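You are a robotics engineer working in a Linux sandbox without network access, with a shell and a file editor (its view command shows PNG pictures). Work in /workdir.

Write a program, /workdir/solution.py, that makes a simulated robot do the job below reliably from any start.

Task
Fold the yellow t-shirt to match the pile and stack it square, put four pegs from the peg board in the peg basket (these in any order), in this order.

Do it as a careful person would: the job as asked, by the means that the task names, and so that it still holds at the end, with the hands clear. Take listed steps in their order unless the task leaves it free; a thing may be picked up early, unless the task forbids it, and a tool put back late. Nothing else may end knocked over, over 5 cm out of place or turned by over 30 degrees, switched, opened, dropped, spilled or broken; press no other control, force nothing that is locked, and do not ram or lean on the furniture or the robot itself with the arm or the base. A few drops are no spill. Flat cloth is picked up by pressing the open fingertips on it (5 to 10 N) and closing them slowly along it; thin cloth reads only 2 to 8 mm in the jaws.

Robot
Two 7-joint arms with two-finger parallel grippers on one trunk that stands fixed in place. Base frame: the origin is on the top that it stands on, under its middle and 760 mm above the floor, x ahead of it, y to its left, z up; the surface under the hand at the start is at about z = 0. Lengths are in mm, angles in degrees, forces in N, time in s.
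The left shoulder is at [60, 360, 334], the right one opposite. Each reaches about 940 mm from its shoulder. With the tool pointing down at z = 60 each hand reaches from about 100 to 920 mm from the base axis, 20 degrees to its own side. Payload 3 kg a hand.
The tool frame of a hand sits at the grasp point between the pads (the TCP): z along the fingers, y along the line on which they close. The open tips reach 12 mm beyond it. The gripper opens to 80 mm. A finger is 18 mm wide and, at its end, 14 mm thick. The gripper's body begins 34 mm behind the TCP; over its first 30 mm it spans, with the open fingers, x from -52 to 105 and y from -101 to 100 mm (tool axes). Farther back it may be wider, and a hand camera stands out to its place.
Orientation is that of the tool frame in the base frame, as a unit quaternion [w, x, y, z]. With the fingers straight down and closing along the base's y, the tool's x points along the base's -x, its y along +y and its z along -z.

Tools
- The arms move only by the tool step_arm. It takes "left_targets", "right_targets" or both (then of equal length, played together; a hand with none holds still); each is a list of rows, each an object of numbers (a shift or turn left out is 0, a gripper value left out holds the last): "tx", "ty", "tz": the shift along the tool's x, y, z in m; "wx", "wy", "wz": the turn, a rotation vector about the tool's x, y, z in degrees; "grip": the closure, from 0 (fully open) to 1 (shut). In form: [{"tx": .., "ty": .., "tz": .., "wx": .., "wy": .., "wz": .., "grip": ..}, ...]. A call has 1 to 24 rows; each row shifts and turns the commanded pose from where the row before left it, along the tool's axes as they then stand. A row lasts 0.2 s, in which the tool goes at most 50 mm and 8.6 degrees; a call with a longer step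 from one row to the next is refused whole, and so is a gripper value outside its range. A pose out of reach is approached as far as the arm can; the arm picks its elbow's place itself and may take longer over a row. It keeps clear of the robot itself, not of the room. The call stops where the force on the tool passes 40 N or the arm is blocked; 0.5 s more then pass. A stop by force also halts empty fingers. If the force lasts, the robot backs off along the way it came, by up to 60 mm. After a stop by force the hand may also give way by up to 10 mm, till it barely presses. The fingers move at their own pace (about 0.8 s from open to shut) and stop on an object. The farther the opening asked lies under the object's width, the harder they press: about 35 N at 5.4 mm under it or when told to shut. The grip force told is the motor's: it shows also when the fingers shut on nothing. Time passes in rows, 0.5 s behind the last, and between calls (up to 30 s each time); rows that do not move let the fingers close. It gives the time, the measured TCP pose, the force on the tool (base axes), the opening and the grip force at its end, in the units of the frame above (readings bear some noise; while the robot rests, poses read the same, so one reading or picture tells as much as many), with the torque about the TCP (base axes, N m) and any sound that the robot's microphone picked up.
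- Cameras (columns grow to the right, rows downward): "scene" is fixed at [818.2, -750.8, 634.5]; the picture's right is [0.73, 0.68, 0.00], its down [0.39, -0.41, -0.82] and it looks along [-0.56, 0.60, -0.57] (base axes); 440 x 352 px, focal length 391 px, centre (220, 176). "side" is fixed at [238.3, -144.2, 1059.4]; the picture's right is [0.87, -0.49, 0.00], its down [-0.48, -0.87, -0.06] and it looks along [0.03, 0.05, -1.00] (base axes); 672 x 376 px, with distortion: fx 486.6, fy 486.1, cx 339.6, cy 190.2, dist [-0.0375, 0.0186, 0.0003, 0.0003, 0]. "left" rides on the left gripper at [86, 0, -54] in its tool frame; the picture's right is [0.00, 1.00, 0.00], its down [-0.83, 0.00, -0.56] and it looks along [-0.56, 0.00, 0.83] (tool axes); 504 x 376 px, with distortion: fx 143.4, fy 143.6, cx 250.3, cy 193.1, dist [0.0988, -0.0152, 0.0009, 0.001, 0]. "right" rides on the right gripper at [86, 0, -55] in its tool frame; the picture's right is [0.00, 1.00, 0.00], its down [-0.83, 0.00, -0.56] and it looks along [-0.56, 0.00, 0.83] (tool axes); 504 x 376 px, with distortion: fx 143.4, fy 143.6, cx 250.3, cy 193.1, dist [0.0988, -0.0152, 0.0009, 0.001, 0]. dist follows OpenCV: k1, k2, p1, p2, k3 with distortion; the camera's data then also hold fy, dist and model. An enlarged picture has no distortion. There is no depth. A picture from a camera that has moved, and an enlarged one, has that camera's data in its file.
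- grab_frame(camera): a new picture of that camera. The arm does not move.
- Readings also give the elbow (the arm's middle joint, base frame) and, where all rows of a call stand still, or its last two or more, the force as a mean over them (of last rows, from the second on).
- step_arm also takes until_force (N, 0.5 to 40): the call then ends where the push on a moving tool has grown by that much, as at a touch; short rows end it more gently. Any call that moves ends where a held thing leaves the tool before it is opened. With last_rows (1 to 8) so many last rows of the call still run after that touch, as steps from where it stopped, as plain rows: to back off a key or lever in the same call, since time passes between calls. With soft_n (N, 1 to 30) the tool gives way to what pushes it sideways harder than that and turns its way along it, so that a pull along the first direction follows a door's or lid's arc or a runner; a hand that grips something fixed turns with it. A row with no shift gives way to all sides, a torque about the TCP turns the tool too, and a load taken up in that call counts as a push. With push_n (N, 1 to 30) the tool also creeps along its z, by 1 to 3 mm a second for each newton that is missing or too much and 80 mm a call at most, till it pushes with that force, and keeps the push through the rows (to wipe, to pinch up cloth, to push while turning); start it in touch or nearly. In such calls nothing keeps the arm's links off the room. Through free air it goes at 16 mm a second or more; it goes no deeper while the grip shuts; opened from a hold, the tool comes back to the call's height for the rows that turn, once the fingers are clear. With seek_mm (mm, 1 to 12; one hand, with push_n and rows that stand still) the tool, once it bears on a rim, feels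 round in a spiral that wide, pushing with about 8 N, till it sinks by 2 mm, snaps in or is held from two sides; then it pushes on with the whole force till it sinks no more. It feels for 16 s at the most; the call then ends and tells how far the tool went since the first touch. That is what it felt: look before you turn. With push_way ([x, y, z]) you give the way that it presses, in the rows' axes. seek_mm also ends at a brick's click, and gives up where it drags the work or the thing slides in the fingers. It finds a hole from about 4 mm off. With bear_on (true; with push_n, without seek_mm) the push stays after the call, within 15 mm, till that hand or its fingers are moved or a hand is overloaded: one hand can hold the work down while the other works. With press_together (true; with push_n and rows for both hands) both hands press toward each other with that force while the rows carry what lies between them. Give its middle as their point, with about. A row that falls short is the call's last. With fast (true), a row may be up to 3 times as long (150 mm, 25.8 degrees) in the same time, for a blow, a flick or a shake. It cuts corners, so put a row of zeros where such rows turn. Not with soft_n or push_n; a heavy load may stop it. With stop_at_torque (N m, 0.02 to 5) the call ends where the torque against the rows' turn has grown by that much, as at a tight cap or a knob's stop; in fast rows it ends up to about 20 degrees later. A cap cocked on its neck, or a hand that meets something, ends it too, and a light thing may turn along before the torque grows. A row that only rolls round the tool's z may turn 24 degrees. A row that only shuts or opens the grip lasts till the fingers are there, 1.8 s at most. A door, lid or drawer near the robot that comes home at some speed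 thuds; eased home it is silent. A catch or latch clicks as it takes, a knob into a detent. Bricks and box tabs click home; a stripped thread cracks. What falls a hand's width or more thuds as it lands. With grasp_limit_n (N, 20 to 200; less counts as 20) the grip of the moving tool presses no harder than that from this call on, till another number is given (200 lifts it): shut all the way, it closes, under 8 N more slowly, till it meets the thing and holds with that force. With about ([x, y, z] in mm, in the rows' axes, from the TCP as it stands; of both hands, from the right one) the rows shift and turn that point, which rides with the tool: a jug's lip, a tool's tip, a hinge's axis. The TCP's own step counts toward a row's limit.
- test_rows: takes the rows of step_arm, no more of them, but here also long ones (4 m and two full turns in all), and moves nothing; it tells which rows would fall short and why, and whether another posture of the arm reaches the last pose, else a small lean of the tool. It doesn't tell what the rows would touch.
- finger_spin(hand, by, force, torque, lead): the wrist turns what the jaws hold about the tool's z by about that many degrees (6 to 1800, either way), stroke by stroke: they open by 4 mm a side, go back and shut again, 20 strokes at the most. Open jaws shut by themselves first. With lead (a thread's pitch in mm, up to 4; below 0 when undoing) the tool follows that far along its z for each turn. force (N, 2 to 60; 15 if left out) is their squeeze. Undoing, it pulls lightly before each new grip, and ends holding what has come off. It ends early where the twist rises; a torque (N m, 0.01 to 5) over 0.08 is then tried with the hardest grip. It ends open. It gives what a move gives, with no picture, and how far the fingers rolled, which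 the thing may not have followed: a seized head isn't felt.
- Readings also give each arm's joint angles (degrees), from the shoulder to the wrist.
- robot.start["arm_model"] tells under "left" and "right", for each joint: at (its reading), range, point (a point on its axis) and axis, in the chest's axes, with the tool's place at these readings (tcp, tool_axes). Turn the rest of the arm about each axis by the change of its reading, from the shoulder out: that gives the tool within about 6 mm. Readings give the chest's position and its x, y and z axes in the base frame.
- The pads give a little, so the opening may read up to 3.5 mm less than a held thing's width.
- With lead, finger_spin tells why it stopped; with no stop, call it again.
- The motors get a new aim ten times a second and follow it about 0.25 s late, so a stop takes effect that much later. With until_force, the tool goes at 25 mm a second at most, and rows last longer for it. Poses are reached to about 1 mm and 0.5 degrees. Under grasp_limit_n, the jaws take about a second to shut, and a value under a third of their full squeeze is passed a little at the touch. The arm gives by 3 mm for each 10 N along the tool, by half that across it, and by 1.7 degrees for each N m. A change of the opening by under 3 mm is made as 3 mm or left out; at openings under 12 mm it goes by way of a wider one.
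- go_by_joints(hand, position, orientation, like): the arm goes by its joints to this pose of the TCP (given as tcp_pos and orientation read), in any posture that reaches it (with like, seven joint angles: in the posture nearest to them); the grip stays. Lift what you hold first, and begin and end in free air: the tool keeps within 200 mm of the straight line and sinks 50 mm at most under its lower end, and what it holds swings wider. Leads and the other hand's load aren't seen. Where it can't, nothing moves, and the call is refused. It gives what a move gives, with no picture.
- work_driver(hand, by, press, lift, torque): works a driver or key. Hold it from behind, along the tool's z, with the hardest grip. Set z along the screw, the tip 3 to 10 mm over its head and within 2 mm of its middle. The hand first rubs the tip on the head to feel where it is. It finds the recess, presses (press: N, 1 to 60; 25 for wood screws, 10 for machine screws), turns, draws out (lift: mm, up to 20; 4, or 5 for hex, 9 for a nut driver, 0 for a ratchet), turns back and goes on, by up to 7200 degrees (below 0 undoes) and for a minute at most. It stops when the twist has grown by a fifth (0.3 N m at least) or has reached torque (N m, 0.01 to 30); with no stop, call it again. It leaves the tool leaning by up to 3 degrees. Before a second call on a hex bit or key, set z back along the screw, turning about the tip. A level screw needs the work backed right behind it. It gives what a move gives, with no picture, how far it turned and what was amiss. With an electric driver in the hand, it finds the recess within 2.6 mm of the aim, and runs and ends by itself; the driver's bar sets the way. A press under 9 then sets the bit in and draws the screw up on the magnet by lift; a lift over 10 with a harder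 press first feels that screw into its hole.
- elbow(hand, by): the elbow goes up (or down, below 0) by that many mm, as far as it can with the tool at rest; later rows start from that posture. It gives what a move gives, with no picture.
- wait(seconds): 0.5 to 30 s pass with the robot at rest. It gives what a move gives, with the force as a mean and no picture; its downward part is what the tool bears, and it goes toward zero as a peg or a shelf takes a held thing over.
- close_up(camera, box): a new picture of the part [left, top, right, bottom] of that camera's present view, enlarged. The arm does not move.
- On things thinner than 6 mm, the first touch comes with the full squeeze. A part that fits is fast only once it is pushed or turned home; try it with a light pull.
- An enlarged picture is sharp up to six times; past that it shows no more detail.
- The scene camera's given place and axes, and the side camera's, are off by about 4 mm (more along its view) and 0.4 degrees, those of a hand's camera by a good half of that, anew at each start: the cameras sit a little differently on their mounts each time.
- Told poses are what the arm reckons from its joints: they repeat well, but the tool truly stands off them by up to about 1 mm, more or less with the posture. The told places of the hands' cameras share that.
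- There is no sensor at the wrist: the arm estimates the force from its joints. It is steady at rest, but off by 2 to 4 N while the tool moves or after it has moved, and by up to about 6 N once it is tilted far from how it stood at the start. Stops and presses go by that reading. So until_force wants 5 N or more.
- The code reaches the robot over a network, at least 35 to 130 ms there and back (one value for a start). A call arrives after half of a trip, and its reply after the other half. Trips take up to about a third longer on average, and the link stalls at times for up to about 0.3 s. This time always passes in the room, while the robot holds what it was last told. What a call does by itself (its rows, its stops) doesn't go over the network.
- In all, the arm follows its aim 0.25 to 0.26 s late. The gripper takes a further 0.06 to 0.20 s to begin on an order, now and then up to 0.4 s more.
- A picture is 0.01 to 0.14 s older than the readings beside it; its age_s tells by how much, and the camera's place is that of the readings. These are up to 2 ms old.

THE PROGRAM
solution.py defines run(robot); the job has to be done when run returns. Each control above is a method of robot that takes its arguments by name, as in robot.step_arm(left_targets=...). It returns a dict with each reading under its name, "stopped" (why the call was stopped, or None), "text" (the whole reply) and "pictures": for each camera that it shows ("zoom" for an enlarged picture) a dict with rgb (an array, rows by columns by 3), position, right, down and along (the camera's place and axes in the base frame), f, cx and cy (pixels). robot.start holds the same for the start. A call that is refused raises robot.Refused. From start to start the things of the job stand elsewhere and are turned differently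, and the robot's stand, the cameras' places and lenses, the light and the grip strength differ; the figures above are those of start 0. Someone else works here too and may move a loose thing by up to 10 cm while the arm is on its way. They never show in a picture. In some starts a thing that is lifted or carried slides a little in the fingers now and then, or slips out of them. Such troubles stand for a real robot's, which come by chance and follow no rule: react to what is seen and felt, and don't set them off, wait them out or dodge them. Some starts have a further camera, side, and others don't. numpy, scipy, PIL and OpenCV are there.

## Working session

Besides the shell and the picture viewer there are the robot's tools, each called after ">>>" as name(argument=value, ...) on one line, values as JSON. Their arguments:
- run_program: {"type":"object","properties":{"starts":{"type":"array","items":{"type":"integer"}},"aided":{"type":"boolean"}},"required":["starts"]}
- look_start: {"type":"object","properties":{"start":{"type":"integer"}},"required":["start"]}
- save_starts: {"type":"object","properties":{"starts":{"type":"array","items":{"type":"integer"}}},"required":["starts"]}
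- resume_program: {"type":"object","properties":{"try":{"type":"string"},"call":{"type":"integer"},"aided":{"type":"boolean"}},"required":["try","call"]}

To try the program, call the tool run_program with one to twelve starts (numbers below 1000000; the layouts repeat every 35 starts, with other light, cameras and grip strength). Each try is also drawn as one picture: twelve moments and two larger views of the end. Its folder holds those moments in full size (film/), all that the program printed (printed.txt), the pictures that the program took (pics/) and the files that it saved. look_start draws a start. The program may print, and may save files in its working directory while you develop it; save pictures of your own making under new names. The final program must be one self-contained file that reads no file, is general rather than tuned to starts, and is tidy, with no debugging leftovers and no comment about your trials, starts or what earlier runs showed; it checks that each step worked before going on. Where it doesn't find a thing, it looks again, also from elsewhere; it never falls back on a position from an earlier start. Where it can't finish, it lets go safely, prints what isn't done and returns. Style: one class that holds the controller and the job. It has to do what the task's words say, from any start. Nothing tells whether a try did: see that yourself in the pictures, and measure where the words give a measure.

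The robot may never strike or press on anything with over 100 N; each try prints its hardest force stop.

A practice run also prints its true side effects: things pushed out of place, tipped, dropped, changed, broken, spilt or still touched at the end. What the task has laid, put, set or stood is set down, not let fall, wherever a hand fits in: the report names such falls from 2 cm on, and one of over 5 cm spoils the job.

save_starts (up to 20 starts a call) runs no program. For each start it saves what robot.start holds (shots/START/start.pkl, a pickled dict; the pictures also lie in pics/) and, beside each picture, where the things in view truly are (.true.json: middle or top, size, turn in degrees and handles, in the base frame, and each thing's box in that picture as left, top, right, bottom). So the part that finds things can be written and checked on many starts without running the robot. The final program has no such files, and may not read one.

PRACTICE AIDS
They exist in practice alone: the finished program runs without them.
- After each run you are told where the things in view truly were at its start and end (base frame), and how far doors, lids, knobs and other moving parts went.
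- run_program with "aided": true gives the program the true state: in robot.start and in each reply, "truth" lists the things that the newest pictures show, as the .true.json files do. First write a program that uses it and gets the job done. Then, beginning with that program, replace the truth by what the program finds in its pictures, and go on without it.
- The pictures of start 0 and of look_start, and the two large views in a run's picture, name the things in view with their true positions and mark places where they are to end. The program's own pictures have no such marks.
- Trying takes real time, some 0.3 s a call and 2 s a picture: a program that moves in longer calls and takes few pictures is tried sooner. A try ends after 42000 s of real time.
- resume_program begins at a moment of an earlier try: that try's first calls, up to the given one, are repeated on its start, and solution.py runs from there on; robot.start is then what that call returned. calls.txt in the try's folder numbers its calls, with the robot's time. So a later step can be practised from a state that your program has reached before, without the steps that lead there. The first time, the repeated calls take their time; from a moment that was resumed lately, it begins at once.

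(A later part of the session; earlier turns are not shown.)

```bash
cd /workdir; diff src_013/c_cloth.py src/c_cloth.py; cat dev/hooks.py 2>/dev/null | head -120; cat mo2.py; cat tmp/mm.py
```

```text
8c8
<     def pinch(self, spots, gap, z=22, twist=75):
---
>     def pinch(self, spots, gap, z=22, lean=(0, 0), twist=75):
12,13c12,14
<             tilts = [reachable(hand, at(spot, z), tilt * heading(yaw), heading(yaw)) for tilt in (0, -8, 8, -14, 14)]
<             leans[hand] = min(tilts, key=lambda lean: self.crowding(at(spot, 16), yaw, lean) + 0.2 * norm(lean))
---
>             tilts = [reachable(hand, at(spot, z), lean + tilt @ axes(yaw), heading(yaw))
>                      for tilt in itertools.product((0, -8, 8, -14, 14), (0, -5, 5))]
>             leans[hand] = min(tilts, key=lambda tilt: self.crowding(at(spot, 16), yaw, tilt) + 0.2 * norm(tilt - lean))
33,36c34,36
<             self.play({hand: [(*self.pose[hand], g) for g in 4 * [gap + wider] + [0]] for hand in empty}, push_n=7)
<             empty = [hand for hand in spots if not self.holds(hand)]
<             if not empty:
<                 weak = [hand for hand in spots if self.reading[hand + '_grip_force'] < 7.5]
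---
>             with contextlib.suppress(RuntimeError):
>                 self.play({hand: [(*self.pose[hand], g) for g in 4 * [gap + wider] + [0]] for hand in empty}, push_n=7)
>                 weak = [hand for hand in empty if self.holds(hand) and self.reading[hand + '_grip_force'] < 7.5]
39a40,41
>             empty = [hand for hand in spots if not self.holds(hand)]
>             if not empty:
267,276c269,307
<     def flip(self, spots, hem, out):
<         """Turns the cloth at {hand: (spot, yaw)} over the fold line on that side."""
<         self.pinch(spots, 30)
<         starts = {hand: self.tcp(hand)[:2] for hand in spots}
<         runs = {hand: max(2 * ((start - hem) @ out - FOLD) - 14, 24) for hand, start in starts.items()}
<         self.go(*(dict({hand: dict(pos=at(starts[hand] - out * run * (1 - np.cos(t)) / 2,
<                                           18 + 12 * t / np.pi + 0.42 * run * np.sin(t)), lean=out * 20 * min(t / 2, 1))
<                         for hand, run in runs.items()}, speed=160) for t in np.radians([30, 60, 90, 125, 155, 180])))
<         self.set_jaws(spots, 14)
<         self.go(self.shifted(spots, at(-35 * out, 4), 100))
---
>     def turn_over(self, goals, lean, draw):
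>         """Carries what the hands hold through an arc to {hand: goal}, and draws the fingers off it."""
>         starts = {hand: self.tcp(hand)[:2] for hand in goals}
>         runs = {hand: goals[hand] - start for hand, start in starts.items()}
> 
>         def arc(hand, t):
>             z = 18 + (VARY('drop', 30) - 18) * t / np.pi + 0.42 * norm(runs[hand]) * np.sin(t)
>             return dict(pos=at(starts[hand] + runs[hand] * (1 - np.cos(t)) / 2, z), lean=lean * min(t / 2, 1))
> 
>         self.go(*(dict({hand: arc(hand, t) for hand in goals}, speed=160)
>                   for t in np.radians([30, 60, 90, 125, 155, 180])))
>         self.set_jaws(goals, 14)
>         self.go(dict({hand: dict(pos=at(goals[hand] + draw * unit(runs[hand]), VARY('drop', 30) + VARY('rise', 8)), lean=lean)
>                       for hand in goals}, speed=100))
> 
>     def tuck_sleeves(self, cloth, hem, way):
>         """Folds the sleeves onto the back, so that the sides will cover them. Gives the new outline."""
>         for attempt in range(3):
>             ring, spots, goals = outline(cloth), {}, {}
>             for hand in HANDS:
>                 frame = np.array([heading(way), SIDE[hand] * heading(way + 90)])
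>                 v, u = frame @ (ring - hem).T
>                 beyond = (u > (205 if attempt else VARY('sleeve', 183))) & (sample(self.room, ring) > 8 + 12 * attempt)
>                 if beyond.any():
>                     spots[hand] = inward(cloth, ring[beyond][(u + 0.3 * v)[beyond].argmax()], 16), way - SIDE[hand] * 90
>                     goals[hand] = hem + (VARY('tv', 355), VARY('tu', 116)) @ frame
>             if not spots:
>                 break
>             self.keep('tuck', marks=[spot for spot, _ in spots.values()])
>             try:
>                 if len(spots) == 1:
>                     self.clear()
>                 self.pinch(spots, 30)
>                 self.turn_over(goals, np.zeros(2), 18)
>             except RuntimeError:
>                 self.blame()
>                 self.set_jaws(HANDS, 30)
>             cloth = self.look(10)
>         return cloth
279c310
<         """Folds in the side toward that hand, which takes the sleeve while the other takes the hem's corner."""
---
>         """Folds in the side toward that hand, which takes the shoulder while the other takes the hem's corner."""
290c321,322
<                 spots[hand] = inward(cloth, ring[high][(u + 0.3 * v)[high].argmax()], 16), way - SIDE[hand] * 90
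---
>                 corner = ring[high][(u + 0.5 * v)[high].argmax()] - VARY('below', 20) * along - 8 * out
>                 spots[hand] = corner, way - SIDE[hand] * VARY('cross', 0)
293c325
<                 if all(norm(corner - spot) > 230 for spot, _ in spots.values()):
---
>                 if all(norm(corner - spot) > 250 for spot, _ in spots.values()):
297a330,331
>             goals = {h: spot - max(2 * ((spot - hem) @ out - FOLD) - (VARY('slack', 18) if h == hand else 14), 24) * out
>                      for h, (spot, _) in spots.items()}
301c335,336
<                 self.flip(spots, hem, out)
---
>                 self.pinch(spots, 30, z=24)
>                 self.turn_over(goals, 20 * out, VARY('off', 28))
310,311c345,346
<     def lift_strip(self, cloth, way):
<         """Takes the folded strip by its shoulders and lifts it until it hangs free."""
---
>     def shoulders(self, cloth, way):
>         """Where to take the folded strip: a spot and a yaw for each hand."""
313,321c348,353
<         self.note('strip', middle, way, length, width)
<         if length < 375 or abs(width - 188) > 24:
<             raise RuntimeError('the folded strip has the wrong size')
<         along, ring, spots = heading(way), outline(cloth), {}
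<         for hand in HANDS:
<             out = SIDE[hand] * heading(way + 90)
<             u, v = (ring - middle) @ out, (ring - middle) @ along
<             side = max(u[abs(v - length / 2 + 60) < 12].max() - VARY('u', 18), 66)
<             spots[hand] = middle + side * out + (v[abs(u - side) < 4].max() - VARY('v', 16)) * along, way - SIDE[hand] * 90
---
>         v, u = axes(way) @ (outline(cloth) - middle).T
>         top = np.median(v[(abs(u) < 72) & (v > 120)]) if length > VARY('least', 375) else 0
>         chest = u[abs(v - top + 55) < 20]
>         self.note('strip', middle, way, length, width, top, chest.min(), chest.max())
>         spots = {hand: (middle + (top - VARY('v', 24), (chest.min() + chest.max()) / 2 + SIDE[hand] * VARY('u', 70)) @ axes(way),
>                         way - SIDE[hand] * 90) for hand in HANDS}
323,324c355,362
<         self.toe = 0
<         self.pinch(spots, VARY('gap', 40), z=26, twist=35)
---
>         if not top or abs(width - 188) > VARY('width', 24):
>             raise RuntimeError('the folded strip has the wrong size')
>         return spots
> 
>     def lift_strip(self, spots, way):
>         """Takes the folded strip by its shoulders and lifts it until it hangs free."""
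>         along, self.toe = heading(way), 0
>         self.pinch(spots, VARY('gap', 40), z=28, lean=-VARY('tilt', 5) * along, twist=35)
334c372
<         near, end = pile - PILE_SIZE[0] / 2 * along, VARY('end', 25)
---
>         near, end = pile - PILE_SIZE[0] / 2 * along, VARY('end', 42)
343c381
<         land = VARY('land', 90)
---
>         land = VARY('land', 122)
348,349c386,387
<         self.go(line(land, 392, speed=120), line(210 + land / 2, 155 + land / 2, speed=200),
<                 line(160 + land / 2, 155, speed=200), line(end + 60, 65 + low * 0.8, 0.5, speed=200),
---
>         self.go(line(land, 392, speed=120), line(218 + land / 2, 146 + land / 2, speed=200),
>                 line(168 + land / 2, 155, speed=200), line(end + 60, 65 + low * 0.8, 0.5, speed=200),
360,362c398,399
<         warm, _, hue = tones(image, seen)
<         on_pile = (abs((GRID - pile) @ axes(way).T) < PILE_SIZE / 2 - 15).all(2)
<         cloth = find_cloth(warm, hue, on_pile, X < self.edge)
---
>         _, blue, yellow, red = tones(image, seen)
>         cloth = find_cloth(yellow, red)
365a403
>         cloth = grow(cloth, -2)
370c408
<         self.note('stack', (middle - pile) @ axes(way).T, direction - way, size, 'edges', edges, 'out', sticking_out, 'red', area(cloth & warm & (hue < 0.3)))
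---
>         self.note('stack', (middle - pile) @ axes(way).T, direction - way, size, 'edges', edges, 'out', sticking_out, 'red', area(cloth & red), (GRID[cloth & red].mean(0) - middle) @ axes(direction).T)
372c410
<         if area(cloth & warm & (hue < 0.3)) < 800:
---
>         if area(cloth & red) < 800 or area(grow(blue, -4) & ~grow(cloth, 26) & (X < self.edge)) > 600:
391c429
<                 pile = self.find_pile()
---
>                 cloth = self.tuck_sleeves(cloth, shape['hem'], shape['way'])
394c432,434
<                 self.lift_strip(cloth, shape['way'])
---
>                 spots = self.shoulders(cloth, shape['way'])
>                 pile = self.find_pile()
>                 self.lift_strip(spots, shape['way'])
import time, pickle, traceback, sys
CHOICE = {}
def VARY(name, default): return CHOICE.get(name, default)
class Debug:
    t0 = time.time(); k = 0; truth = None; shown = (None, None, None); pic = None
    def saw(s, reply): s.truth = reply.get('truth'); s.pic = reply['pictures']['zoom']
    def show(s, *a): s.shown = a
    def blame(s):
        e = sys.exc_info(); s.note('TROUBLE', str(e[1]), '>'.join(f.name for f in traceback.extract_tb(e[2])))
    def note(s, *a):
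        r = s.reading
        f = lambda v: ' '.join('%.0f' % x for x in v)
        def nice(x):
            if isinstance(x, dict): return {k: nice(v) for k, v in x.items()}
            if isinstance(x, (list, tuple)): return [nice(v) for v in x]
            if isinstance(x, (np.ndarray, float, np.generic)): return np.round(x, 2 if np.max(np.abs(x*1.0)) < 2 else 1).tolist() if not isinstance(x, np.bool_) else bool(x)
            return x
        with open('log.txt', 'a') as o:
            if a[0] == 'step':
                goals = a[-1]; fr = sys._getframe(1)
                while fr.f_code.co_name in ('play', 'go', 'travel', 'repose', 'set_jaws'): fr = fr.f_back
                print('[%4.0f|%5.1f]' % (time.time()-s.t0, r['time_s']), fr.f_code.co_name, *[x for x in a[1:-1] if x != {'fast': True} and x != {}], *['%s %s (%s) F %s w%.1f g%.0f j%d/%d' % (h[0].upper(), f(r[h+'_tcp_pos']), f(np.array(goals[h])-r[h+'_tcp_pos']), f(r[h+'_ft_force']), r[h+'_gripper_width'], r[h+'_grip_force'], *r[h+'_joint angles'][1:3]) for h in goals], file=o)
                std = tuple(k+':' for k in r)
                extra = [l for l in r['text'].split('\n') if l.strip() and not l.startswith(std) and not l.startswith(('chest', 'truth', 'stops so far'))]
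                if extra or r['stopped']: print('      ', r['stopped'], str(extra)[:400], file=o)
                with open('joints.txt', 'a') as j: print(r['time_s'], r['left_joint angles'], r['right_joint angles'], file=j)
            else: print('   ', *[nice(x) for x in a], file=o)
    def thing(s, name):
        for t in s.truth or []:
            if t['name'].startswith(name) and 'centre' in t: return {k: v for k, v in t.items() if k not in ('name', 'box')}
    def nearest_peg(s, p):
        T = [t for t in s.truth or [] if t['name'] == 'peg' and 'centre' in t]
        if T: t = min(T, key=lambda t: norm(p-t['centre'][:2])); return t['centre'], t['yaw']
    def keep(s, name, pic=None, image=None, mask=None, marks=(), **more):
        if pic is None and image is None: pic, image, mask = s.shown
        pic = pic or s.pic
        s.k += 1; name = '%02d_%s' % (s.k, name)
        pickle.dump(dict(pic=pic, truth=s.truth, mask=None if mask is None else np.packbits(mask), marks=marks, time=s.reading['time_s'], edge=s.edge, things=None if s.things is None else np.packbits(s.things), state=(s.newer, s.hem_lays, s.turned, s.shunned, s.mid), basket=s.basket, pose=dict(s.pose), **more), open(name+'.pkl', 'wb'))
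        t = s.thing('yellow'); s.note('keep', name, *([t['own_corners'], t['neck'], t['lies_open'], t['top_z']] if t and 'peg' not in name and 'close' not in name and 'rech' not in name else []))
        if image is None:
            cv2.imwrite(name+'.jpg', pic['rgb'][:, :, ::-1]); return
        im = np.ascontiguousarray(np.clip(image, 0, 255).astype(np.uint8)[:, :, ::-1])
        px = lambda p: tuple(int(round(v)) for v in (np.array(p[:2])-ORIGIN)/CELL)
        if mask is not None: cv2.drawContours(im, cv2.findContours(mask.astype(np.uint8), 0, 1)[0], -1, (255, 0, 255), 1)
        if t:
            for p, c in zip(t['own_corners']+[t['neck']], [(0,0,255),(0,0,255),(0,255,0),(0,255,0),(255,255,255)]): cv2.circle(im, px(p), 3, c, -1)
        for i, p in enumerate(marks): cv2.drawMarker(im, px(p), (255, 0, 0), i % 2, 12, 2)
        ys = GRID[mask][:, 1] if mask is not None and mask.any() else np.zeros(1)
        top = int(np.clip((1200-600-ys.mean())/2-160, 0, 280))
        cv2.imwrite(name+'.jpg', im[::-1][top:top+320, 50:360])
    def zoom(s, name, c, r=260):
        if DRY: return
        pic = s.robot.start['pictures']['scene']; P = np.array(c, float)+r*np.array([[x, y, z*.8] for x in (-1, 1) for y in (-.7, .7) for z in (-1, 1)]); uv = project(pic, P)
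        h, w = pic['rgb'].shape[:2]; lo = np.clip(np.nanmin(uv, 0), 1, [w-50, h-50]); hi = np.clip(np.nanmax(uv, 0), lo+40, [w-1, h-1])
        try: s.saw(s.robot.close_up(camera='scene', box=[int(v) for v in (*lo, *hi)])); s.keep(name, s.pic)
        except s.robot.Refused as e: s.note(str(e))
    def spy(s, name, pile):
        if DRY: return
        if name == 'over': s.keep(name+'L', s.photo('left', [at(pile+[x, y], z) for x in (-200, 200) for y in (-150, 150) for z in (0, 300)]))
        s.zoom(name, [*pile, 250 if name == 'over' else 90], 270 if name == 'over' else 150)
    def portrait(s, pile, way):
        s.note('TRUE', s.thing('yellow'), s.thing('folded blue'))
        if DRY: return
        try:
            s.clear(left=dict(pos=at(pile+[120, -190], 170), yaw=-125, lean=(0, 0), gap=70)); s.keep('oblique', s.photo('left', [at(pile+[x, y], z) for x in (-130, 130) for y in (-130, 130) for z in (0, 90)]))
            s.clear(left=dict(pos=np.array([420, 480, 520]), yaw=-90)); s.zoom('final', [*pile, 60], 140)
        except RuntimeError: s.blame()
DRY = False
import sys,glob,cv2,numpy as np,os
# usage: mo2.py run scale pattern starts...   one row a start
run,sc,pat=sys.argv[1],float(sys.argv[2]),sys.argv[3].split(','); rows=[]
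for s in sys.argv[4:]:
    ims=[]
    for f in sorted(glob.glob(f'runs/{run}_start{s}/[0-9]*.jpg')):
        n=os.path.basename(f)[:-4]
        if not any(n[3:].startswith(p) for p in pat): continue
        im=cv2.imread(f); im=cv2.resize(im,None,fx=sc*320/im.shape[0],fy=sc*320/im.shape[0],interpolation=cv2.INTER_AREA); cv2.putText(im,f'{s} {n}',(3,12),0,.45,(0,255,0),1); ims.append(im)
    if ims: rows.append(np.hstack(ims))
w=max(r.shape[1] for r in rows)
cv2.imwrite('tmp/o.jpg',np.vstack([cv2.copyMakeBorder(r,0,0,0,w-r.shape[1],0) for r in rows]))
import sys,cv2,numpy as np
W=int(sys.argv[1]); n=int(sys.argv[2]); fs=sys.argv[3:]
ims=[]
for f in fs:
    im=cv2.imread(f); H=int(W*0.75)
    s=min(W/im.shape[1],H/im.shape[0]); im=cv2.resize(im,None,fx=s,fy=s,interpolation=cv2.INTER_AREA)
    c=np.zeros((H,W,3),np.uint8); c[:im.shape[0],:im.shape[1]]=im[:H,:W]
    cv2.putText(c,f.split('start')[-1][:-4],(3,14),0,0.5,(255,255,255),1); ims.append(c)
while len(ims)%n: ims.append(np.zeros_like(ims[0]))
cv2.imwrite('tmp/o.jpg',np.vstack([np.hstack(ims[i:i+n]) for i in range(0,len(ims),n)]))
```

```bash
cd /workdir; ls runs/013_start1/*.jpg | xargs -n1 basename | tr '\n' ' '; python3 mo2.py 013 0.8 strip,hang,over,stack 0 1 15 19 24 27 && python3 -c "
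import cv2; print(cv2.imread('tmp/o.jpg').shape)"
```

```text
01_survey.jpg 02_spread.jpg 03_hem.jpg 04_pile.jpg 05_flip.jpg 06_flip.jpg 07_pegs.jpg 08_close.jpg 09_recheck.jpg 10_pegs.jpg 11_close.jpg 12_recheck.jpg 13_pegs.jpg 14_close.jpg 15_pegs.jpg 16_close.jpg 17_recheck.jpg 18_pegs.jpg 19_close.jpg 20_close.jpg 21_recheck.jpg (768, 1479, 3)
```

View /workdir/tmp/o.jpg

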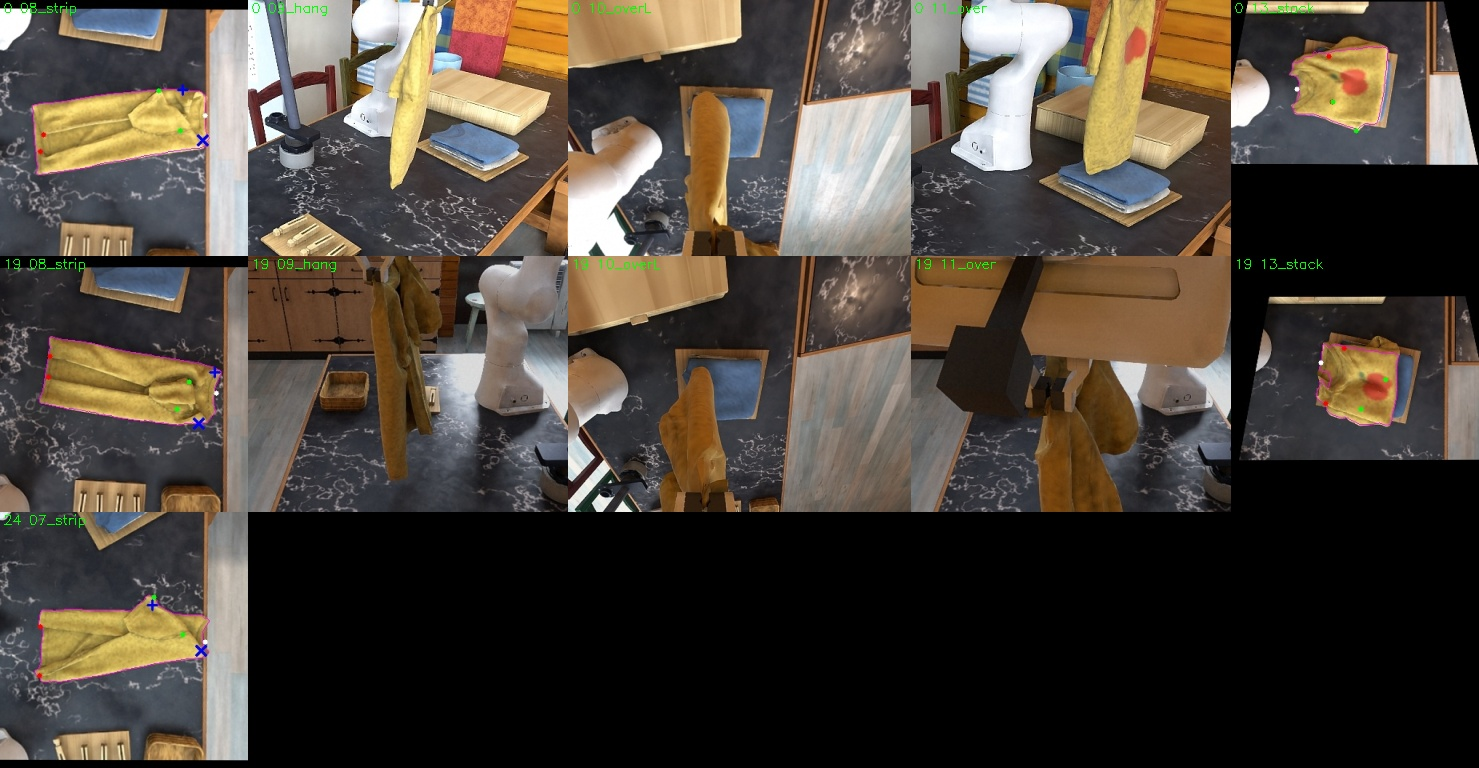

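```bash
cd /workdir; python3 mo2.py 014 0.75 strip,hang,stack,oblique,final 1 18 24 25 30 && python3 -c "
import cv2; print(cv2.imread('tmp/o.jpg').shape)"; grep -h "TRUE" runs/014_start30/log.txt | cut -c1-1200
```

```text
(1200, 1386, 3)
    TRUE {'centre': [447.0, 276.0, 67.0], 'corners': [[307.0, 304.0, 73.0], [382.0, 153.0, 65.0], [579.0, 250.0, 61.0], [502.0, 396.0, 63.0]], 'top_z': 95.0, 'own_corners': [[415.0, 227.0, 53.0], [395.0, 263.0, 53.0], [405.0, 331.0, 75.0], [456.0, 232.0, 61.0]], 'lies_open': 0.27, 'neck': [337.0, 243.0, 53.0]} {'centre': [428.0, 273.0, 41.0], 'size': [189.0, 229.0, 21.0], 'yaw': 120.0, 'tilt': 0, 'foot_top_z': [31.0, 52.0]}
```

View /workdir/tmp/o.jpg

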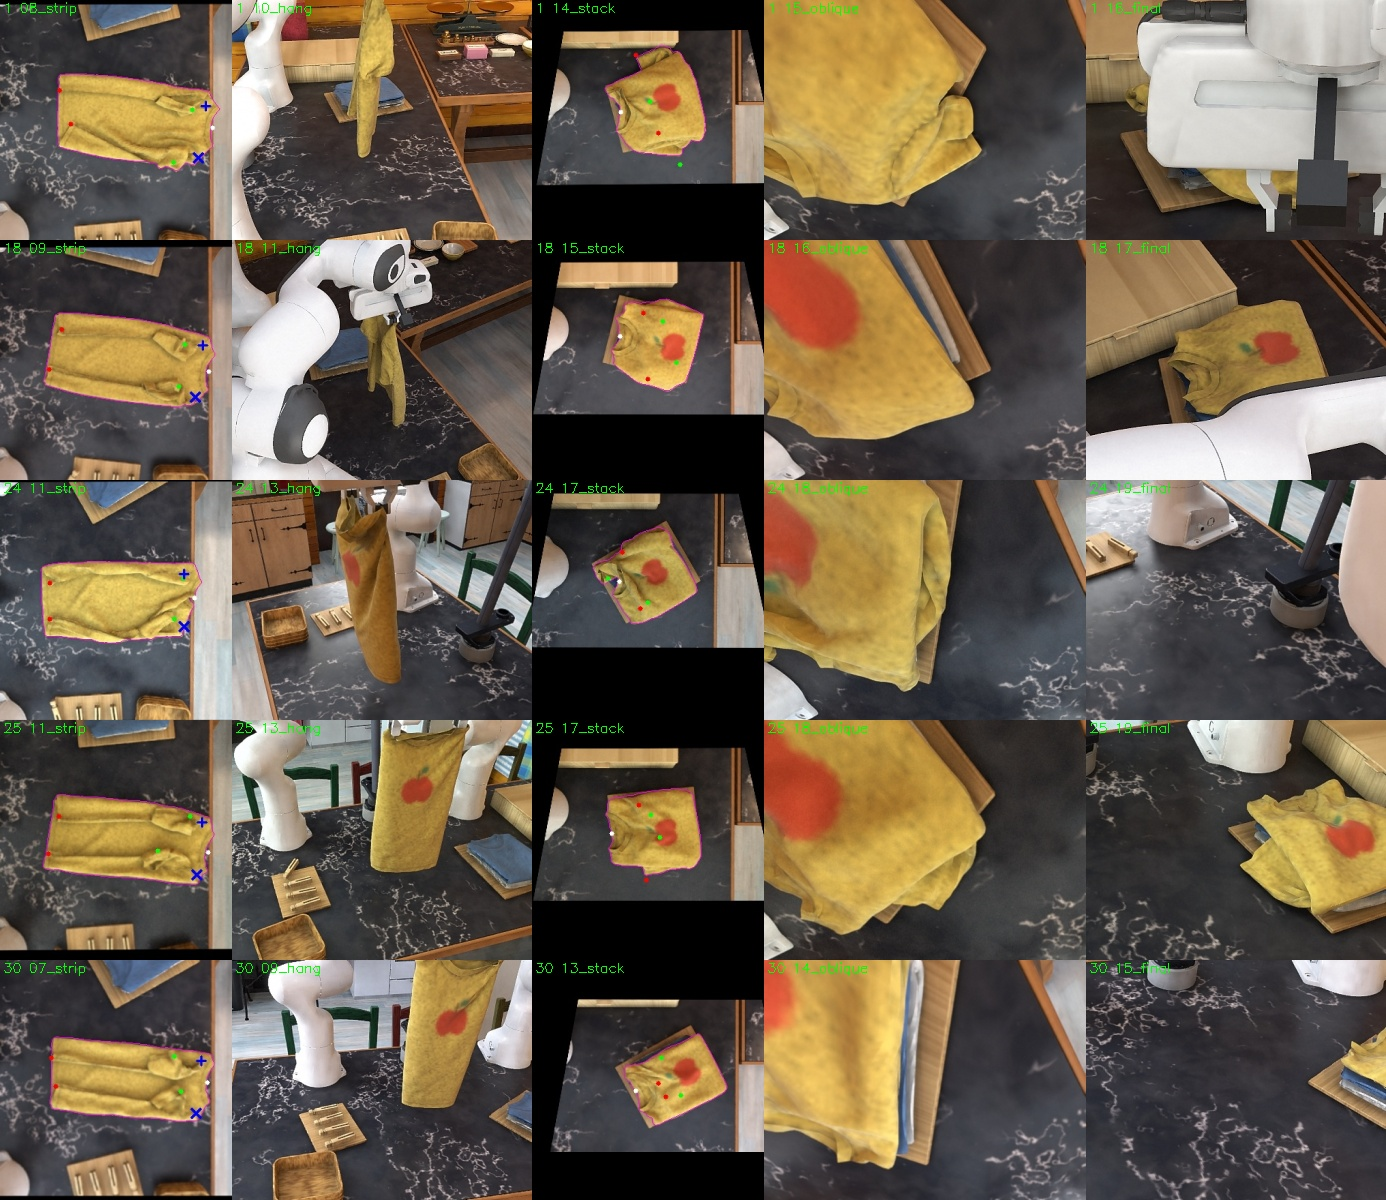

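```bash
cd /workdir; cat tmp/t7.py; python3 tmp/t7.py 013 0 19 24 1 15 27 2 8 16 33 2>&1 | cut -c1-220; grep -h "lift_strip.*push_n" runs/01[34]_start*/log.txt | cut -c1-200
```

```text
import sys,glob,pickle,re,ast,json,numpy as np,cv2
exec(open('/workdir/src/a_geo.py').read())
run=sys.argv[1]
def M(d): return np.unpackbits(d['mask'])[:X.size].reshape(X.shape)>0
for s in sys.argv[2:]:
    fs=sorted(glob.glob(f'runs/{run}_start{s}/*_tuck.pkl')+glob.glob(f'runs/{run}_start{s}/*_flip.pkl')+glob.glob(f'runs/{run}_start{s}/*_strip.pkl'))
    if not fs: continue
    log=open(f'runs/{run}_start{s}/log.txt').read().split('_flip ')[0]
    sh=ast.literal_eval(re.findall(r"look red .*?(\{'hem.*?\})",log)[-1]); hem,way=np.array(sh['hem']),sh['way']
    print('==',s,{k:sh[k] for k in ('way','length','width','skew')})
    for f in fs:
        d=pickle.load(open(f,'rb')); m=M(d); t=[t for t in d['truth'] if t['name'].startswith('yellow')][0]
        W=np.arange(-280,281,2.); V=[15,100,200,300,350,385]
        w=window(m,hem,way,np.array(V,float),W)
        F=lambda p:((np.array(p[:2])-hem)@axes(way).T).round().astype(int).tolist()
        print(' ',f[-12:-4],'L',[int(W[r].max()) if r.any() else 0 for r in w],'R',[int(W[r].min()) if r.any() else 0 for r in w],'neck',F(t['neck']),'corn',[F(p) for p in t['own_corners']],'marks',[F(p) for p in d['marks']])
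== 0 {'way': 0.92, 'length': 433.9, 'width': 314.0, 'skew': 4}
  /06_flip L [150, 156, 154, 174, 190, 172] R [-158, -158, -160, -224, -232, -178] neck [433, 10] corn [[18, -143], [22, 143], [365, 148], [339, -230]] marks [[364, 180], [33, 145]]
  /07_flip L [84, 86, 88, 88, 84, 80] R [-148, -148, -152, -222, -206, -156] neck [430, 11] corn [[12, -133], [20, 6], [365, -25], [330, -227]] marks [[323, -221], [25, -141]]
  08_strip L [80, 88, 100, 110, 110, 108] R [-98, -88, -68, -52, -44, -40] neck [431, 42] corn [[16, -40], [24, 2], [367, 6], [316, 107]] marks [[375, 108], [423, -18]]
== 19 {'way': -10.8, 'length': 428.3, 'width': 312.0, 'skew': 0}
  /06_flip L [152, 156, 156, 220, 220, 166] R [-160, -158, -156, -172, -186, -160] neck [431, 3] corn [[24, -149], [9, 142], [337, 237], [364, -135]] marks [[328, 227], [27, 145]]
  /07_flip L [86, 86, 78, 74, 72, 68] R [-154, -152, -152, -170, -184, -148] neck [429, 2] corn [[7, -146], [0, 39], [332, -55], [360, -135]] marks [[357, -172], [18, -144]]
  08_strip L [72, 76, 74, 76, 78, 76] R [-94, -92, -94, -86, -82, -72] neck [426, 14] corn [[5, -28], [-2, 26], [336, -44], [354, 27]] marks [[412, 63], [395, -70]]
== 24 {'way': 9.4, 'length': 408.0, 'width': 298.0, 'skew': -6}
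  /05_flip L [134, 150, 156, 176, 190, 122] R [-138, -146, -154, -240, -176, -112] neck [406, -4] corn [[-22, -133], [1, 121], [364, 143], [303, -239]] marks [[349, 177], [31, 127]]
  /06_flip L [106, 98, 78, 46, 36, 28] R [-136, -146, -154, -236, -172, -110] neck [404, -45] corn [[-22, -132], [6, 68], [351, -25], [303, -240]] marks [[289, -226], [1, -125]]
  07_strip L [106, 94, 76, 84, 40, 32] R [-74, -78, -74, -74, -74, -78] neck [402, -39] corn [[-20, -54], [1, 66], [349, -12], [293, 91]] marks [[287, 72], [388, -59]]
== 1 {'way': -7.7, 'length': 426.1, 'width': 320.0, 'skew': 8}
  /05_flip L [156, 158, 156, 178, 194, 186] R [-162, -162, -164, -228, -214, -160] neck [424, -2] corn [[4, -158], [13, 156], [377, 165], [341, -237]] marks [[367, 187], [27, 148]]
  /06_flip L [96, 86, 78, 68, 66, 64] R [-154, -156, -162, -226, -204, -156] neck [425, -4] corn [[3, -152], [7, 32], [375, 7], [340, -236]] marks [[326, -225], [23, -146]]
== 15 {'way': -4.3, 'length': 428.2, 'width': 322.0, 'skew': 6}
  /09_flip L [158, 160, 158, 196, 194, 170] R [-160, -162, -164, -208, -190, -164] neck [421, 2] corn [[2, -164], [7, 155], [312, 162], [298, -177]] marks [[354, 178], [31, 152]]
  /10_flip L [84, 86, 80, 74, 72, 68] R [-148, -152, -156, -204, -178, -150] neck [421, -1] corn [[-3, -152], [4, 12], [344, 33], [294, -176]] marks [[304, -189], [18, -142]]
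== 27 {'way': -9.2, 'length': 432.7, 'width': 318.0, 'skew': 6}
  /06_flip L [150, 158, 158, 178, 194, 174] R [-158, -160, -164, -230, -228, -170] neck [432, -1] corn [[14, -158], [13, 142], [366, 145], [337, -238]] marks [[363, 184], [27, 142]]
  /07_flip L [92, 92, 92, 90, 90, 86] R [-148, -152, -158, -228, -216, -160] neck [431, 0] corn [[7, -148], [11, 26], [368, -29], [330, -236]] marks [[323, -222], [24, -141]]
== 2 {'way': -10.2, 'length': 431.1, 'width': 320.0, 'skew': 8}
  /06_flip L [156, 158, 158, 180, 196, 168] R [-162, -162, -164, -226, -218, -172] neck [429, 6] corn [[7, -161], [7, 147], [365, 154], [338, -232]] marks [[359, 186], [32, 150]]
  /07_flip L [90, 90, 90, 90, 88, 88] R [-156, -156, -160, -224, -212, -166] neck [428, 6] corn [[6, -156], [10, 29], [355, -46], [336, -232]] marks [[330, -224], [31, -149]]
  08_strip L [82, 84, 88, 90, 88, 88] R [-96, -88, -72, -68, -70, -68] neck [425, 8] corn [[6, -37], [11, 20], [354, -42], [329, 82]] marks [[406, 81], [416, -51]]
== 8 {'way': -10.1, 'length': 403.9, 'width': 320.0, 'skew': 8}
  /06_flip L [158, 158, 156, 188, 182, 112] R [-168, -162, -164, -242, -176, -104] neck [404, 6] corn [[21, -159], [23, 148], [330, 154], [316, -236]] marks [[332, 185], [28, 151]]
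  /07_flip L [94, 94, 88, 84, 80, 80] R [-148, -150, -156, -238, -156, -84] neck [402, 5] corn [[14, -144], [-6, 34], [325, -45], [307, -234]] marks [[294, -225], [18, -144]]
  08_strip L [90, 96, 98, 98, 96, 96] R [-90, -82, -68, -60, -54, -50] neck [401, 23] corn [[6, -44], [-9, 25], [327, -22], [300, 52]] marks [[362, 99], [395, -31]]
== 16 {'way': -8.6, 'length': 438.2, 'width': 316.0, 'skew': 2}
  /06_flip L [152, 158, 158, 228, 240, 184] R [-158, -156, -160, -226, -236, -172] neck [435, 2] corn [[29, -142], [17, 140], [347, 237], [345, -241]] marks [[337, 232], [40, 151]]
  /07_flip L [96, 84, 76, 70, 70, 66] R [-148, -150, -154, -228, -218, -156] neck [432, 2] corn [[22, -133], [9, 28], [340, -64], [337, -239]] marks [[326, -228], [29, -140]]
== 33 {'way': -8.6, 'length': 424.8, 'width': 318.0, 'skew': 12}
  /08_flip L [154, 156, 156, 224, 214, 168] R [-160, -162, -166, -224, -218, -162] neck [423, -5] corn [[-2, -150], [10, 152], [344, 235], [319, -212]] marks [[329, 228], [22, 147]]
  /09_flip L [90, 84, 78, 72, 68, 68] R [-148, -152, -158, -224, -200, -142] neck [422, -4] corn [[-8, -140], [10, 27], [337, -49], [311, -210]] marks [[319, -205], [11, -140]]
```

```bash
cd /workdir; cut -c1-190 runs/014_start30/log.txt | sed -n 1,95p
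```

```text
    variant 30 {'cross': 90, 'sleeve': 205, 'once': True, 'attempts': 1, 'looks': 6, 'width': 45, 'least': 350}
[   4|  1.9] clear 6 L 340 -9 560 (-0 -1 -0) F 0 1 -1 w40.0 g0 j-6/11 R 400 -400 340 (0 0 -0) F -2 -0 1 w40.0 g0 j-38/1
    edge 628.0 lane -258.0 122.0
    keep 01_survey [[439.0, -65.0, 2.0], [384.0, -71.0, 1.0], [332.0, 29.0, 1.0], [428.0, -148.0, 1.0]] [281.0, -46.0, 4.0] 0.2 98.0
[   9|  3.0] clear 1 L 339 -78 560 (1 0 0) F 1 1 -2 w40.0 g0 j5/15 R 400 -400 340 (0 -0 0) F -1 -1 0 w40.0 g0 j-38/1
    look red 0.0 leaf 0.0 hem None
    keep 02_spread [[439.0, -65.0, 2.0], [384.0, -71.0, 1.0], [332.0, 29.0, 1.0], [428.0, -148.0, 1.0]] [281.0, -46.0, 4.0] 0.2 98.0
[  14|  5.3] pinch 5 L 326 23 140 (0 0 -0) F -0 1 -1 w36.0 g0 j1/13 R 450 -139 140 (1 -0 0) F -0 1 -1 w36.0 g0 j4/16
[  37|  6.7] pinch 4 L 327 23 22 (-1 0 -0) F -1 2 0 w36.0 g0 j22/1 R 452 -139 23 (-1 0 -1) F 0 1 -0 w36.0 g0 j24/7
[ 342| 13.1] pinch {'push_n': 7} 5 L 328 22 16 (-1 1 6) F -2 1 7 w4.3 g5 j23/0 R 452 -138 16 (-0 -1 7) F -2 1 7 w4.0 g32 j25/7
    WEAK ['left']
[ 422| 14.4] pinch 2 L 328 22 16 (-0 0 0) F -2 2 7 w3.1 g42 j23/0
[ 520| 16.9] hoist 9 L 239 65 481 (1 2 4) F -1 2 -1 w3.0 g42 j-39/11 R 238 -136 480 (2 1 4) F 0 -1 -2 w3.8 g31 j-54/20
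[ 689| 22.3] stretch {'until_force': 5} 24 L 239 186 482 (0 -1 -0) F -0 2 -1 w3.0 g42 j-56/1 R 238 -256 481 (-0 0 -0) F -0 2 -2 w3.8 g31 j-64/6
[ 737| 23.7] stretch {'until_force': 5} 4 L 239 204 482 (-0 1 -1) F 0 -2 -1 w3.0 g42 j-58/0 R 238 -275 481 (-0 -0 1) F -1 5 -2 w3.8 g30 j-66/4
[ 850| 27.3] spread 15 L 581 96 69 (2 1 1) F 0 2 0 w3.0 g42 j30/-5 R 583 -234 69 (0 1 1) F -0 -1 0 w3.8 g31 j25/2
[ 884| 28.4] put_down 1 L 581 96 68 (0 0 0) F -0 2 0 w36.0 g0 j30/-5 R 583 -234 69 (0 0 0) F -1 -1 0 w35.8 g0 j25/2
[ 928| 30.7] clear 8 L 339 -78 560 (1 0 0) F 1 2 1 w40.0 g0 j5/10 R 398 -400 340 (2 -0 0) F -0 0 -2 w39.8 g0 j-38/-5
    pair [604.0, -288.0] [350.0, -226.0] unlike 0.25 nan {'hem': [475.9, -248.0], 'way': 95.5, 'length': 322.0, 'width': 256.0, 'skew': 22, 'misfit': 4.8}
    pair [568.0, 152.0] [356.0, 66.0] unlike 0.40 nan {'hem': [484.0, 73.2], 'way': -97.6, 'length': 324.7, 'width': 250.0, 'skew': -2, 'misfit': 3.9}
    pair [594.0, 122.0] [356.0, 66.0] unlike 0.37 nan {'hem': [469.0, 73.8], 'way': -94.2, 'length': 323.3, 'width': 252.0, 'skew': -28, 'misfit': 3.9}
    pair [356.0, 66.0] [350.0, -226.0] unlike 0.17 228.8 None
    look red 1012.0 leaf 100.0 hem [[356.0, 66.0], [350.0, -226.0], 358.8, None]
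    keep 03_hem [[357.0, -229.0, 5.0], [351.0, 68.0, 7.0], [572.0, 138.0, 3.0], [599.0, -251.0, 8.0]] [499.0, -59.0, 6.0] 0.57 40.0
    lay at 216.0 -40 -6
[ 935| 32.8] pinch 5 L 365 54 139 (0 1 1) F -1 2 -0 w30.0 g0 j3/0 R 364 -219 140 (0 -1 -0) F 0 0 -0 w29.8 g0 j-12/18
[ 937| 33.7] pinch 2 L 365 56 72 (0 -0 0) F 0 3 -1 w30.0 g0 j14/-1 R 363 -219 71 (-1 0 1) F -1 1 0 w29.8 g0 j4/18
[ 965| 36.3] pinch {'until_force': 5} 10 L 366 56 22 (-0 -0 -0) F 0 1 0 w30.0 g0 j22/-2 R 362 -220 23 (0 0 -1) F -0 -1 -1 w29.8 g0 j16/9
[1125| 42.6] pinch {'push_n': 7} 5 L 366 56 16 (-1 0 7) F -0 1 7 w3.6 g13 j24/-2 R 362 -221 15 (-0 1 7) F 1 1 5 w3.2 g12 j18/6
[1197| 45.4] hoist 9 L 590 60 481 (-1 0 4) F -0 2 -2 w3.5 g14 j9/0 R 560 -213 482 (-0 -2 3) F -1 -0 -2 w3.1 g12 j-7/18
[1213| 46.3] stretch {'until_force': 5} 2 L 591 68 481 (-0 1 0) F -1 1 -0 w3.5 g13 j8/0 R 559 -222 480 (-0 0 1) F -1 0 -1 w3.1 g12 j-8/17
[1318| 50.9] lay_by_hem 20 L 232 106 26 (-1 -1 -0) F 0 1 -1 w3.5 g13 j14/-2 R 202 -185 26 (-1 -0 0) F -0 2 0 w3.0 g11 j10/29
[1346| 52.3] put_down 1 L 232 106 26 (0 0 0) F 1 2 -2 w29.5 g0 j14/-2 R 202 -185 25 (-0 0 0) F -1 0 0 w30.0 g0 j10/29
[1366| 54.6] clear 8 L 339 -80 560 (1 2 0) F -0 2 -0 w39.5 g0 j6/19 R 400 -399 341 (0 -1 -1) F -0 -1 -1 w40.0 g0 j-37/0
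    pair [172.0, -198.0] [212.0, 116.0] unlike 0.07 24.6 {'hem': [189.9, -41.4], 'way': -4.5, 'length': 428.4, 'width': 328.0, 'skew': 10, 'misfit': 4.5}
    look red 0.0 leaf 0.0 hem [[172.0, -198.0], [212.0, 116.0], -7.3, {'hem': [189.9, -41.4], 'way': -4.5, 'length': 428.4, 'width': 328.0, 'skew': 10, 'misfit': 4.5}]
    keep 04_tuck [[174.0, -200.0, 11.0], [208.0, 116.0, 7.0], [505.0, 104.0, 1.0], [507.0, -306.0, 11.0]] [606.0, -76.0, 3.0] 0.95 32.0
[1375| 57.6] clear 6 L 402 400 342 (-2 0 -2) F -1 2 -0 w39.5 g0 j-41/-23 R 401 -400 340 (-1 -0 0) F -0 -0 0 w40.0 g0 j-37/0
[1381| 59.5] pinch 3 R 498 -299 140 (-0 0 -0) F 0 0 -0 w30.0 g0 j2/8
[1387| 61.2] pinch 2 R 497 -298 72 (0 -0 -0) F -1 1 -0 w30.0 g0 j14/6
[1403| 63.9] pinch {'until_force': 5} 11 R 497 -297 22 (1 -1 0) F -0 -0 0 w30.0 g0 j23/3
[1443| 65.9] pinch {'push_n': 7} 5 R 497 -297 14 (-0 -0 7) F -3 0 8 w2.9 g42 j24/3
[1502| 67.9] turn_over 7 R 535 -185 28 (0 0 2) F -0 -0 -1 w2.9 g42 j28/6
[1524| 68.9] turn_over 1 R 535 -185 28 (0 0 0) F 0 -0 -1 w13.8 g0 j28/6
[1543| 69.8] turn_over 2 R 541 -167 37 (-0 -0 1) F -2 -0 -1 w13.9 g0 j27/6
[1575| 72.3] clear 9 L 341 -77 561 (-1 -1 -1) F 1 1 -1 w39.5 g0 j5/21 R 399 -401 340 (1 1 0) F -0 0 -0 w39.8 g0 j-38/-4
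    keep 05_flip [[204.0, -213.0, 11.0], [204.0, 108.0, 7.0], [505.0, 104.0, 1.0], [552.0, -175.0, 37.0]] [606.0, -76.0, 3.0] 0.83 41.0
[1582| 75.2] pinch 7 L 542 103 138 (2 0 2) F -0 2 1 w29.5 g0 j18/3 R 229 99 138 (-1 1 2) F -0 -2 -1 w29.8 g0 j10/24
[1615| 77.6] pinch 4 L 542 104 25 (1 -1 -1) F -1 1 0 w29.5 g0 j33/3 R 227 100 24 (0 0 0) F 0 1 0 w29.8 g0 j28/15
[1676| 80.3] pinch {'push_n': 7} 5 L 543 104 16 (-0 0 9) F -1 4 7 w3.5 g41 j34/3 R 228 101 15 (-1 -1 9) F -0 -1 6 w2.1 g42 j29/14
[1734| 83.0] turn_over 10 L 532 -32 27 (1 -0 3) F 0 3 2 w3.4 g42 j44/-4 R 220 16 27 (1 1 3) F -1 -0 -0 w2.1 g42 j26/-2
[1865| 88.6] turn_over 1 L 532 -32 27 (0 0 0) F 1 3 1 w14.4 g0 j44/-4 R 220 16 27 (0 0 0) F -2 -0 -0 w14.0 g0 j26/-2
[1884| 89.5] turn_over 2 L 530 -60 38 (0 -0 0) F -1 3 -1 w14.4 g0 j45/-3 R 218 -12 38 (0 0 0) F -2 -1 -2 w14.0 g0 j23/-4
[1904| 94.8] clear 12 L 339 -76 559 (1 -1 1) F 1 2 0 w40.4 g0 j5/18 R 400 -399 339 (-0 -1 1) F -1 1 -1 w40.0 g0 j60/131
[1913|100.3] clear joints right R 400 -400 340 (0 0 0) F -0 1 -0 w40.0 g0 j-37/0
    keep 06_flip [[197.0, -199.0, 13.0], [201.0, 2.0, 18.0], [523.0, -8.0, 18.0], [550.0, -178.0, 36.0]] [608.0, -79.0, 3.0] 0.63 41.0
[1920|103.1] pinch 6 L 296 -117 410 (-79 -75 -270) F 1 2 -0 w30.4 g0 j0/20 R 467 -300 240 (66 100 -100) F -1 -0 -1 w30.2 g0 j-39/-67
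[1924|105.3] pinch joints left L 217 -192 139 (-0 -1 1) F 0 3 -1 w30.4 g0 j19/-13
[1930|108.4] pinch joints right R 533 -201 140 (-0 0 0) F -0 0 -1 w30.2 g0 j11/16
[1941|109.8] pinch 4 L 216 -193 24 (0 1 -0) F -1 2 -1 w30.4 g0 j35/-7 R 533 -200 24 (-0 -1 0) F 0 0 0 w30.2 g0 j28/10
[2080|116.1] pinch {'push_n': 7} 5 R 533 -200 17 (-0 -0 6) F 0 -2 6 w3.6 g7 j29/10 L 216 -194 16 (-0 1 8) F 1 3 6 w2.2 g42 j36/-7
    WEAK ['right']
[2105|117.1] pinch 2 R 533 -200 17 (0 0 -0) F -1 -2 6 w2.9 g42 j29/10
[2147|118.9] turn_over 6 L 223 -100 27 (1 0 3) F -0 1 0 w2.2 g42 j32/30 R 536 -145 26 (1 0 4) F 1 -2 -1 w2.9 g42 j32/0
[2166|119.8] turn_over 1 L 223 -100 27 (0 0 0) F -0 1 0 w14.2 g0 j32/30 R 536 -146 26 (0 0 0) F 1 -2 -1 w13.9 g0 j32/0
[2184|120.8] turn_over 2 L 226 -72 38 (-0 -0 -0) F 0 3 1 w14.2 g0 j29/35 R 539 -117 38 (-0 -0 -0) F 0 0 -2 w13.9 g0 j32/1
[2214|124.1] clear 12 L 338 -79 560 (2 2 -0) F 0 2 -1 w40.2 g0 j6/27 R 401 -401 339 (-1 1 1) F -1 1 1 w39.9 g0 j-38/-7
    strip [403.8, -71.7] -5.5 418.6 194.7 209.6 -97.7 95.6
    keep 07_strip [[209.0, -89.0, 15.0], [197.0, -11.0, 18.0], [524.0, -7.0, 18.0], [542.0, -102.0, 40.0]] [611.0, -78.0, 3.0] 0.54 44.0
[2219|125.9] clear 5 L 369 311 479 (1 -1 1) F 1 2 -1 w40.2 g0 j-42/-4 R 401 -400 340 (-1 0 -0) F -1 1 -1 w39.9 g0 j-37/-7
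    pile [434.3, 274.6] 29.0 [201.6, 173.2] {'centre': [428.0, 273.0, 41.0], 'size': [189.0, 229.0, 21.0], 'yaw': 120.0, 'tilt': 0, 'foot_top_z': [31.0, 52.0]}
    keep 08_pile [[209.0, -89.0, 15.0], [197.0, -11.0, 18.0], [524.0, -7.0, 18.0], [542.0, -102.0, 40.0]] [611.0, -78.0, 3.0] 0.54 44.0
[2227|129.0] pinch 6 L 597 -18 139 (-2 -3 1) F 0 2 -1 w40.2 g0 j40/35 R 582 -160 140 (-0 0 0) F -0 0 -0 w39.9 g0 j19/5
    refused left [595.2, -20.8, 140.0]
[2236|130.4] pinch 4 L 596 -21 28 (-1 0 -0) F -0 2 -0 w40.2 g0 j51/29 R 582 -160 28 (-0 -0 -0) F 0 0 0 w39.9 g0 j34/5
[2363|136.7] pinch {'push_n': 7} 5 L 596 -21 16 (0 0 12) F -1 2 7 w2.9 g9 j52/28 R 581 -160 16 (1 -0 12) F -1 2 7 w4.2 g14 j35/5
[2436|140.2] lift_strip 12 L 399 -6 482 (-2 1 4) F 1 2 -2 w2.9 g10 j25/121 R 381 -142 484 (1 -2 3) F -0 -0 -1 w4.0 g13 j-31/9
    keep 09_hang [[353.0, -97.0, 81.0], [336.0, -62.0, 88.0], [375.0, 13.0, 373.0], [323.0, -111.0, 383.0]] [406.0, -69.0, 480.0] 0.1 489.0
    lean 14.0 low 43.4
[2492|143.6] lay_on_pile 13 L 397 333 483 (1 1 -1) F 0 2 0 w2.9 g9 j63/140 R 465 214 482 (0 -1 0) F 0 0 -1 w3.9 g14 j28/24
    keep 10_overL [[426.0, 248.0, 77.0], [392.0, 249.0, 88.0], [368.0, 334.0, 373.0], [405.0, 199.0, 381.0]] [442.0, 287.0, 480.0] 0.09 490.0
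    keep 11_over [[425.0, 248.0, 77.0], [390.0, 250.0, 88.0], [368.0, 335.0, 373.0], [405.0, 201.0, 380.0]] [442.0, 287.0, 480.0] 0.09 490.0
[2606|148.9] lay_on_pile 20 L 336 299 97 (1 0 -1) F 1 2 0 w2.9 g9 j27/95 R 405 179 96 (-1 0 -1) F 1 -0 -1 w3.8 g13 j42/23
    keep 12_down [[415.0, 227.0, 53.0], [395.0, 263.0, 53.0], [402.0, 329.0, 75.0], [456.0, 232.0, 61.0]] [380.0, 254.0, 93.0] 0.24 103.0
[2633|149.9] lay_on_pile 1 L 336 299 97 (0 0 0) F 1 2 0 w15.9 g0 j27/95 R 405 179 96 (0 -0 0) F 0 -1 -1 w15.9 g0 j42/23
[2654|150.8] lay_on_pile 2 L 318 289 95 (0 -0 0) F 0 3 -1 w15.9 g0 j27/97 R 385 168 95 (-0 0 0) F 0 0 -0 w15.9 g0 j39/24
[2678|152.6] lay_on_pile 5 L 414 341 282 (0 1 -0) F -0 2 -0 w15.9 g0 j48/129 R 480 221 283 (1 1 -1) F 1 0 -2 w15.9 g0 j35/23
[2681|154.9] clear 8 L 412 263 479 (-0 1 1) F -1 3 -1 w39.8 g0 j39/147 R 396 -399 339 (4 -1 1) F -1 0 -0 w39.8 g0 j-38/0
[2689|160.3] clear joints left L 412 263 480 (-0 0 0) F 1 3 0 w39.8 g0 j-31/0
    keep 13_stack [[415.0, 227.0, 53.0], [395.0, 263.0, 53.0], [405.0, 331.0, 75.0], [456.0, 232.0, 61.0]] [337.0, 243.0, 53.0] 0.27 95.0
    stack [10.5, -7.2] -3.0 [224.7, 169.7] edges 20.3 out 9.4 red 3140.0 [35.6, 7.4]
    TRUE {'centre': [447.0, 276.0, 67.0], 'corners': [[307.0, 304.0, 73.0], [382.0, 153.0, 65.0], [579.0, 250.0, 61.0], [502.0, 396.0, 63.0]], 'top_z': 95.0, 'own_corners': [[415.0, 227.0, 5
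[2693|162.0] clear 5 L 553 83 172 (-1 0 -2) F -0 2 -0 w69.8 g0 j15/0 R 400 -400 340 (0 0 0) F -0 0 0 w39.8 g0 j-37/0
    keep 14_oblique [[415.0, 227.0, 53.0], [395.0, 263.0, 53.0], [405.0, 331.0, 75.0], [456.0, 232.0, 61.0]] [337.0, 243.0, 53.0] 0.27 95.0
[2697|164.1] clear 7 L 416 481 517 (4 -1 3) F -2 1 0 w69.8 g0 j-34/-18 R 400 -400 340 (-0 -0 -0) F -1 0 -0 w39.8 g0 j-37/-1
```

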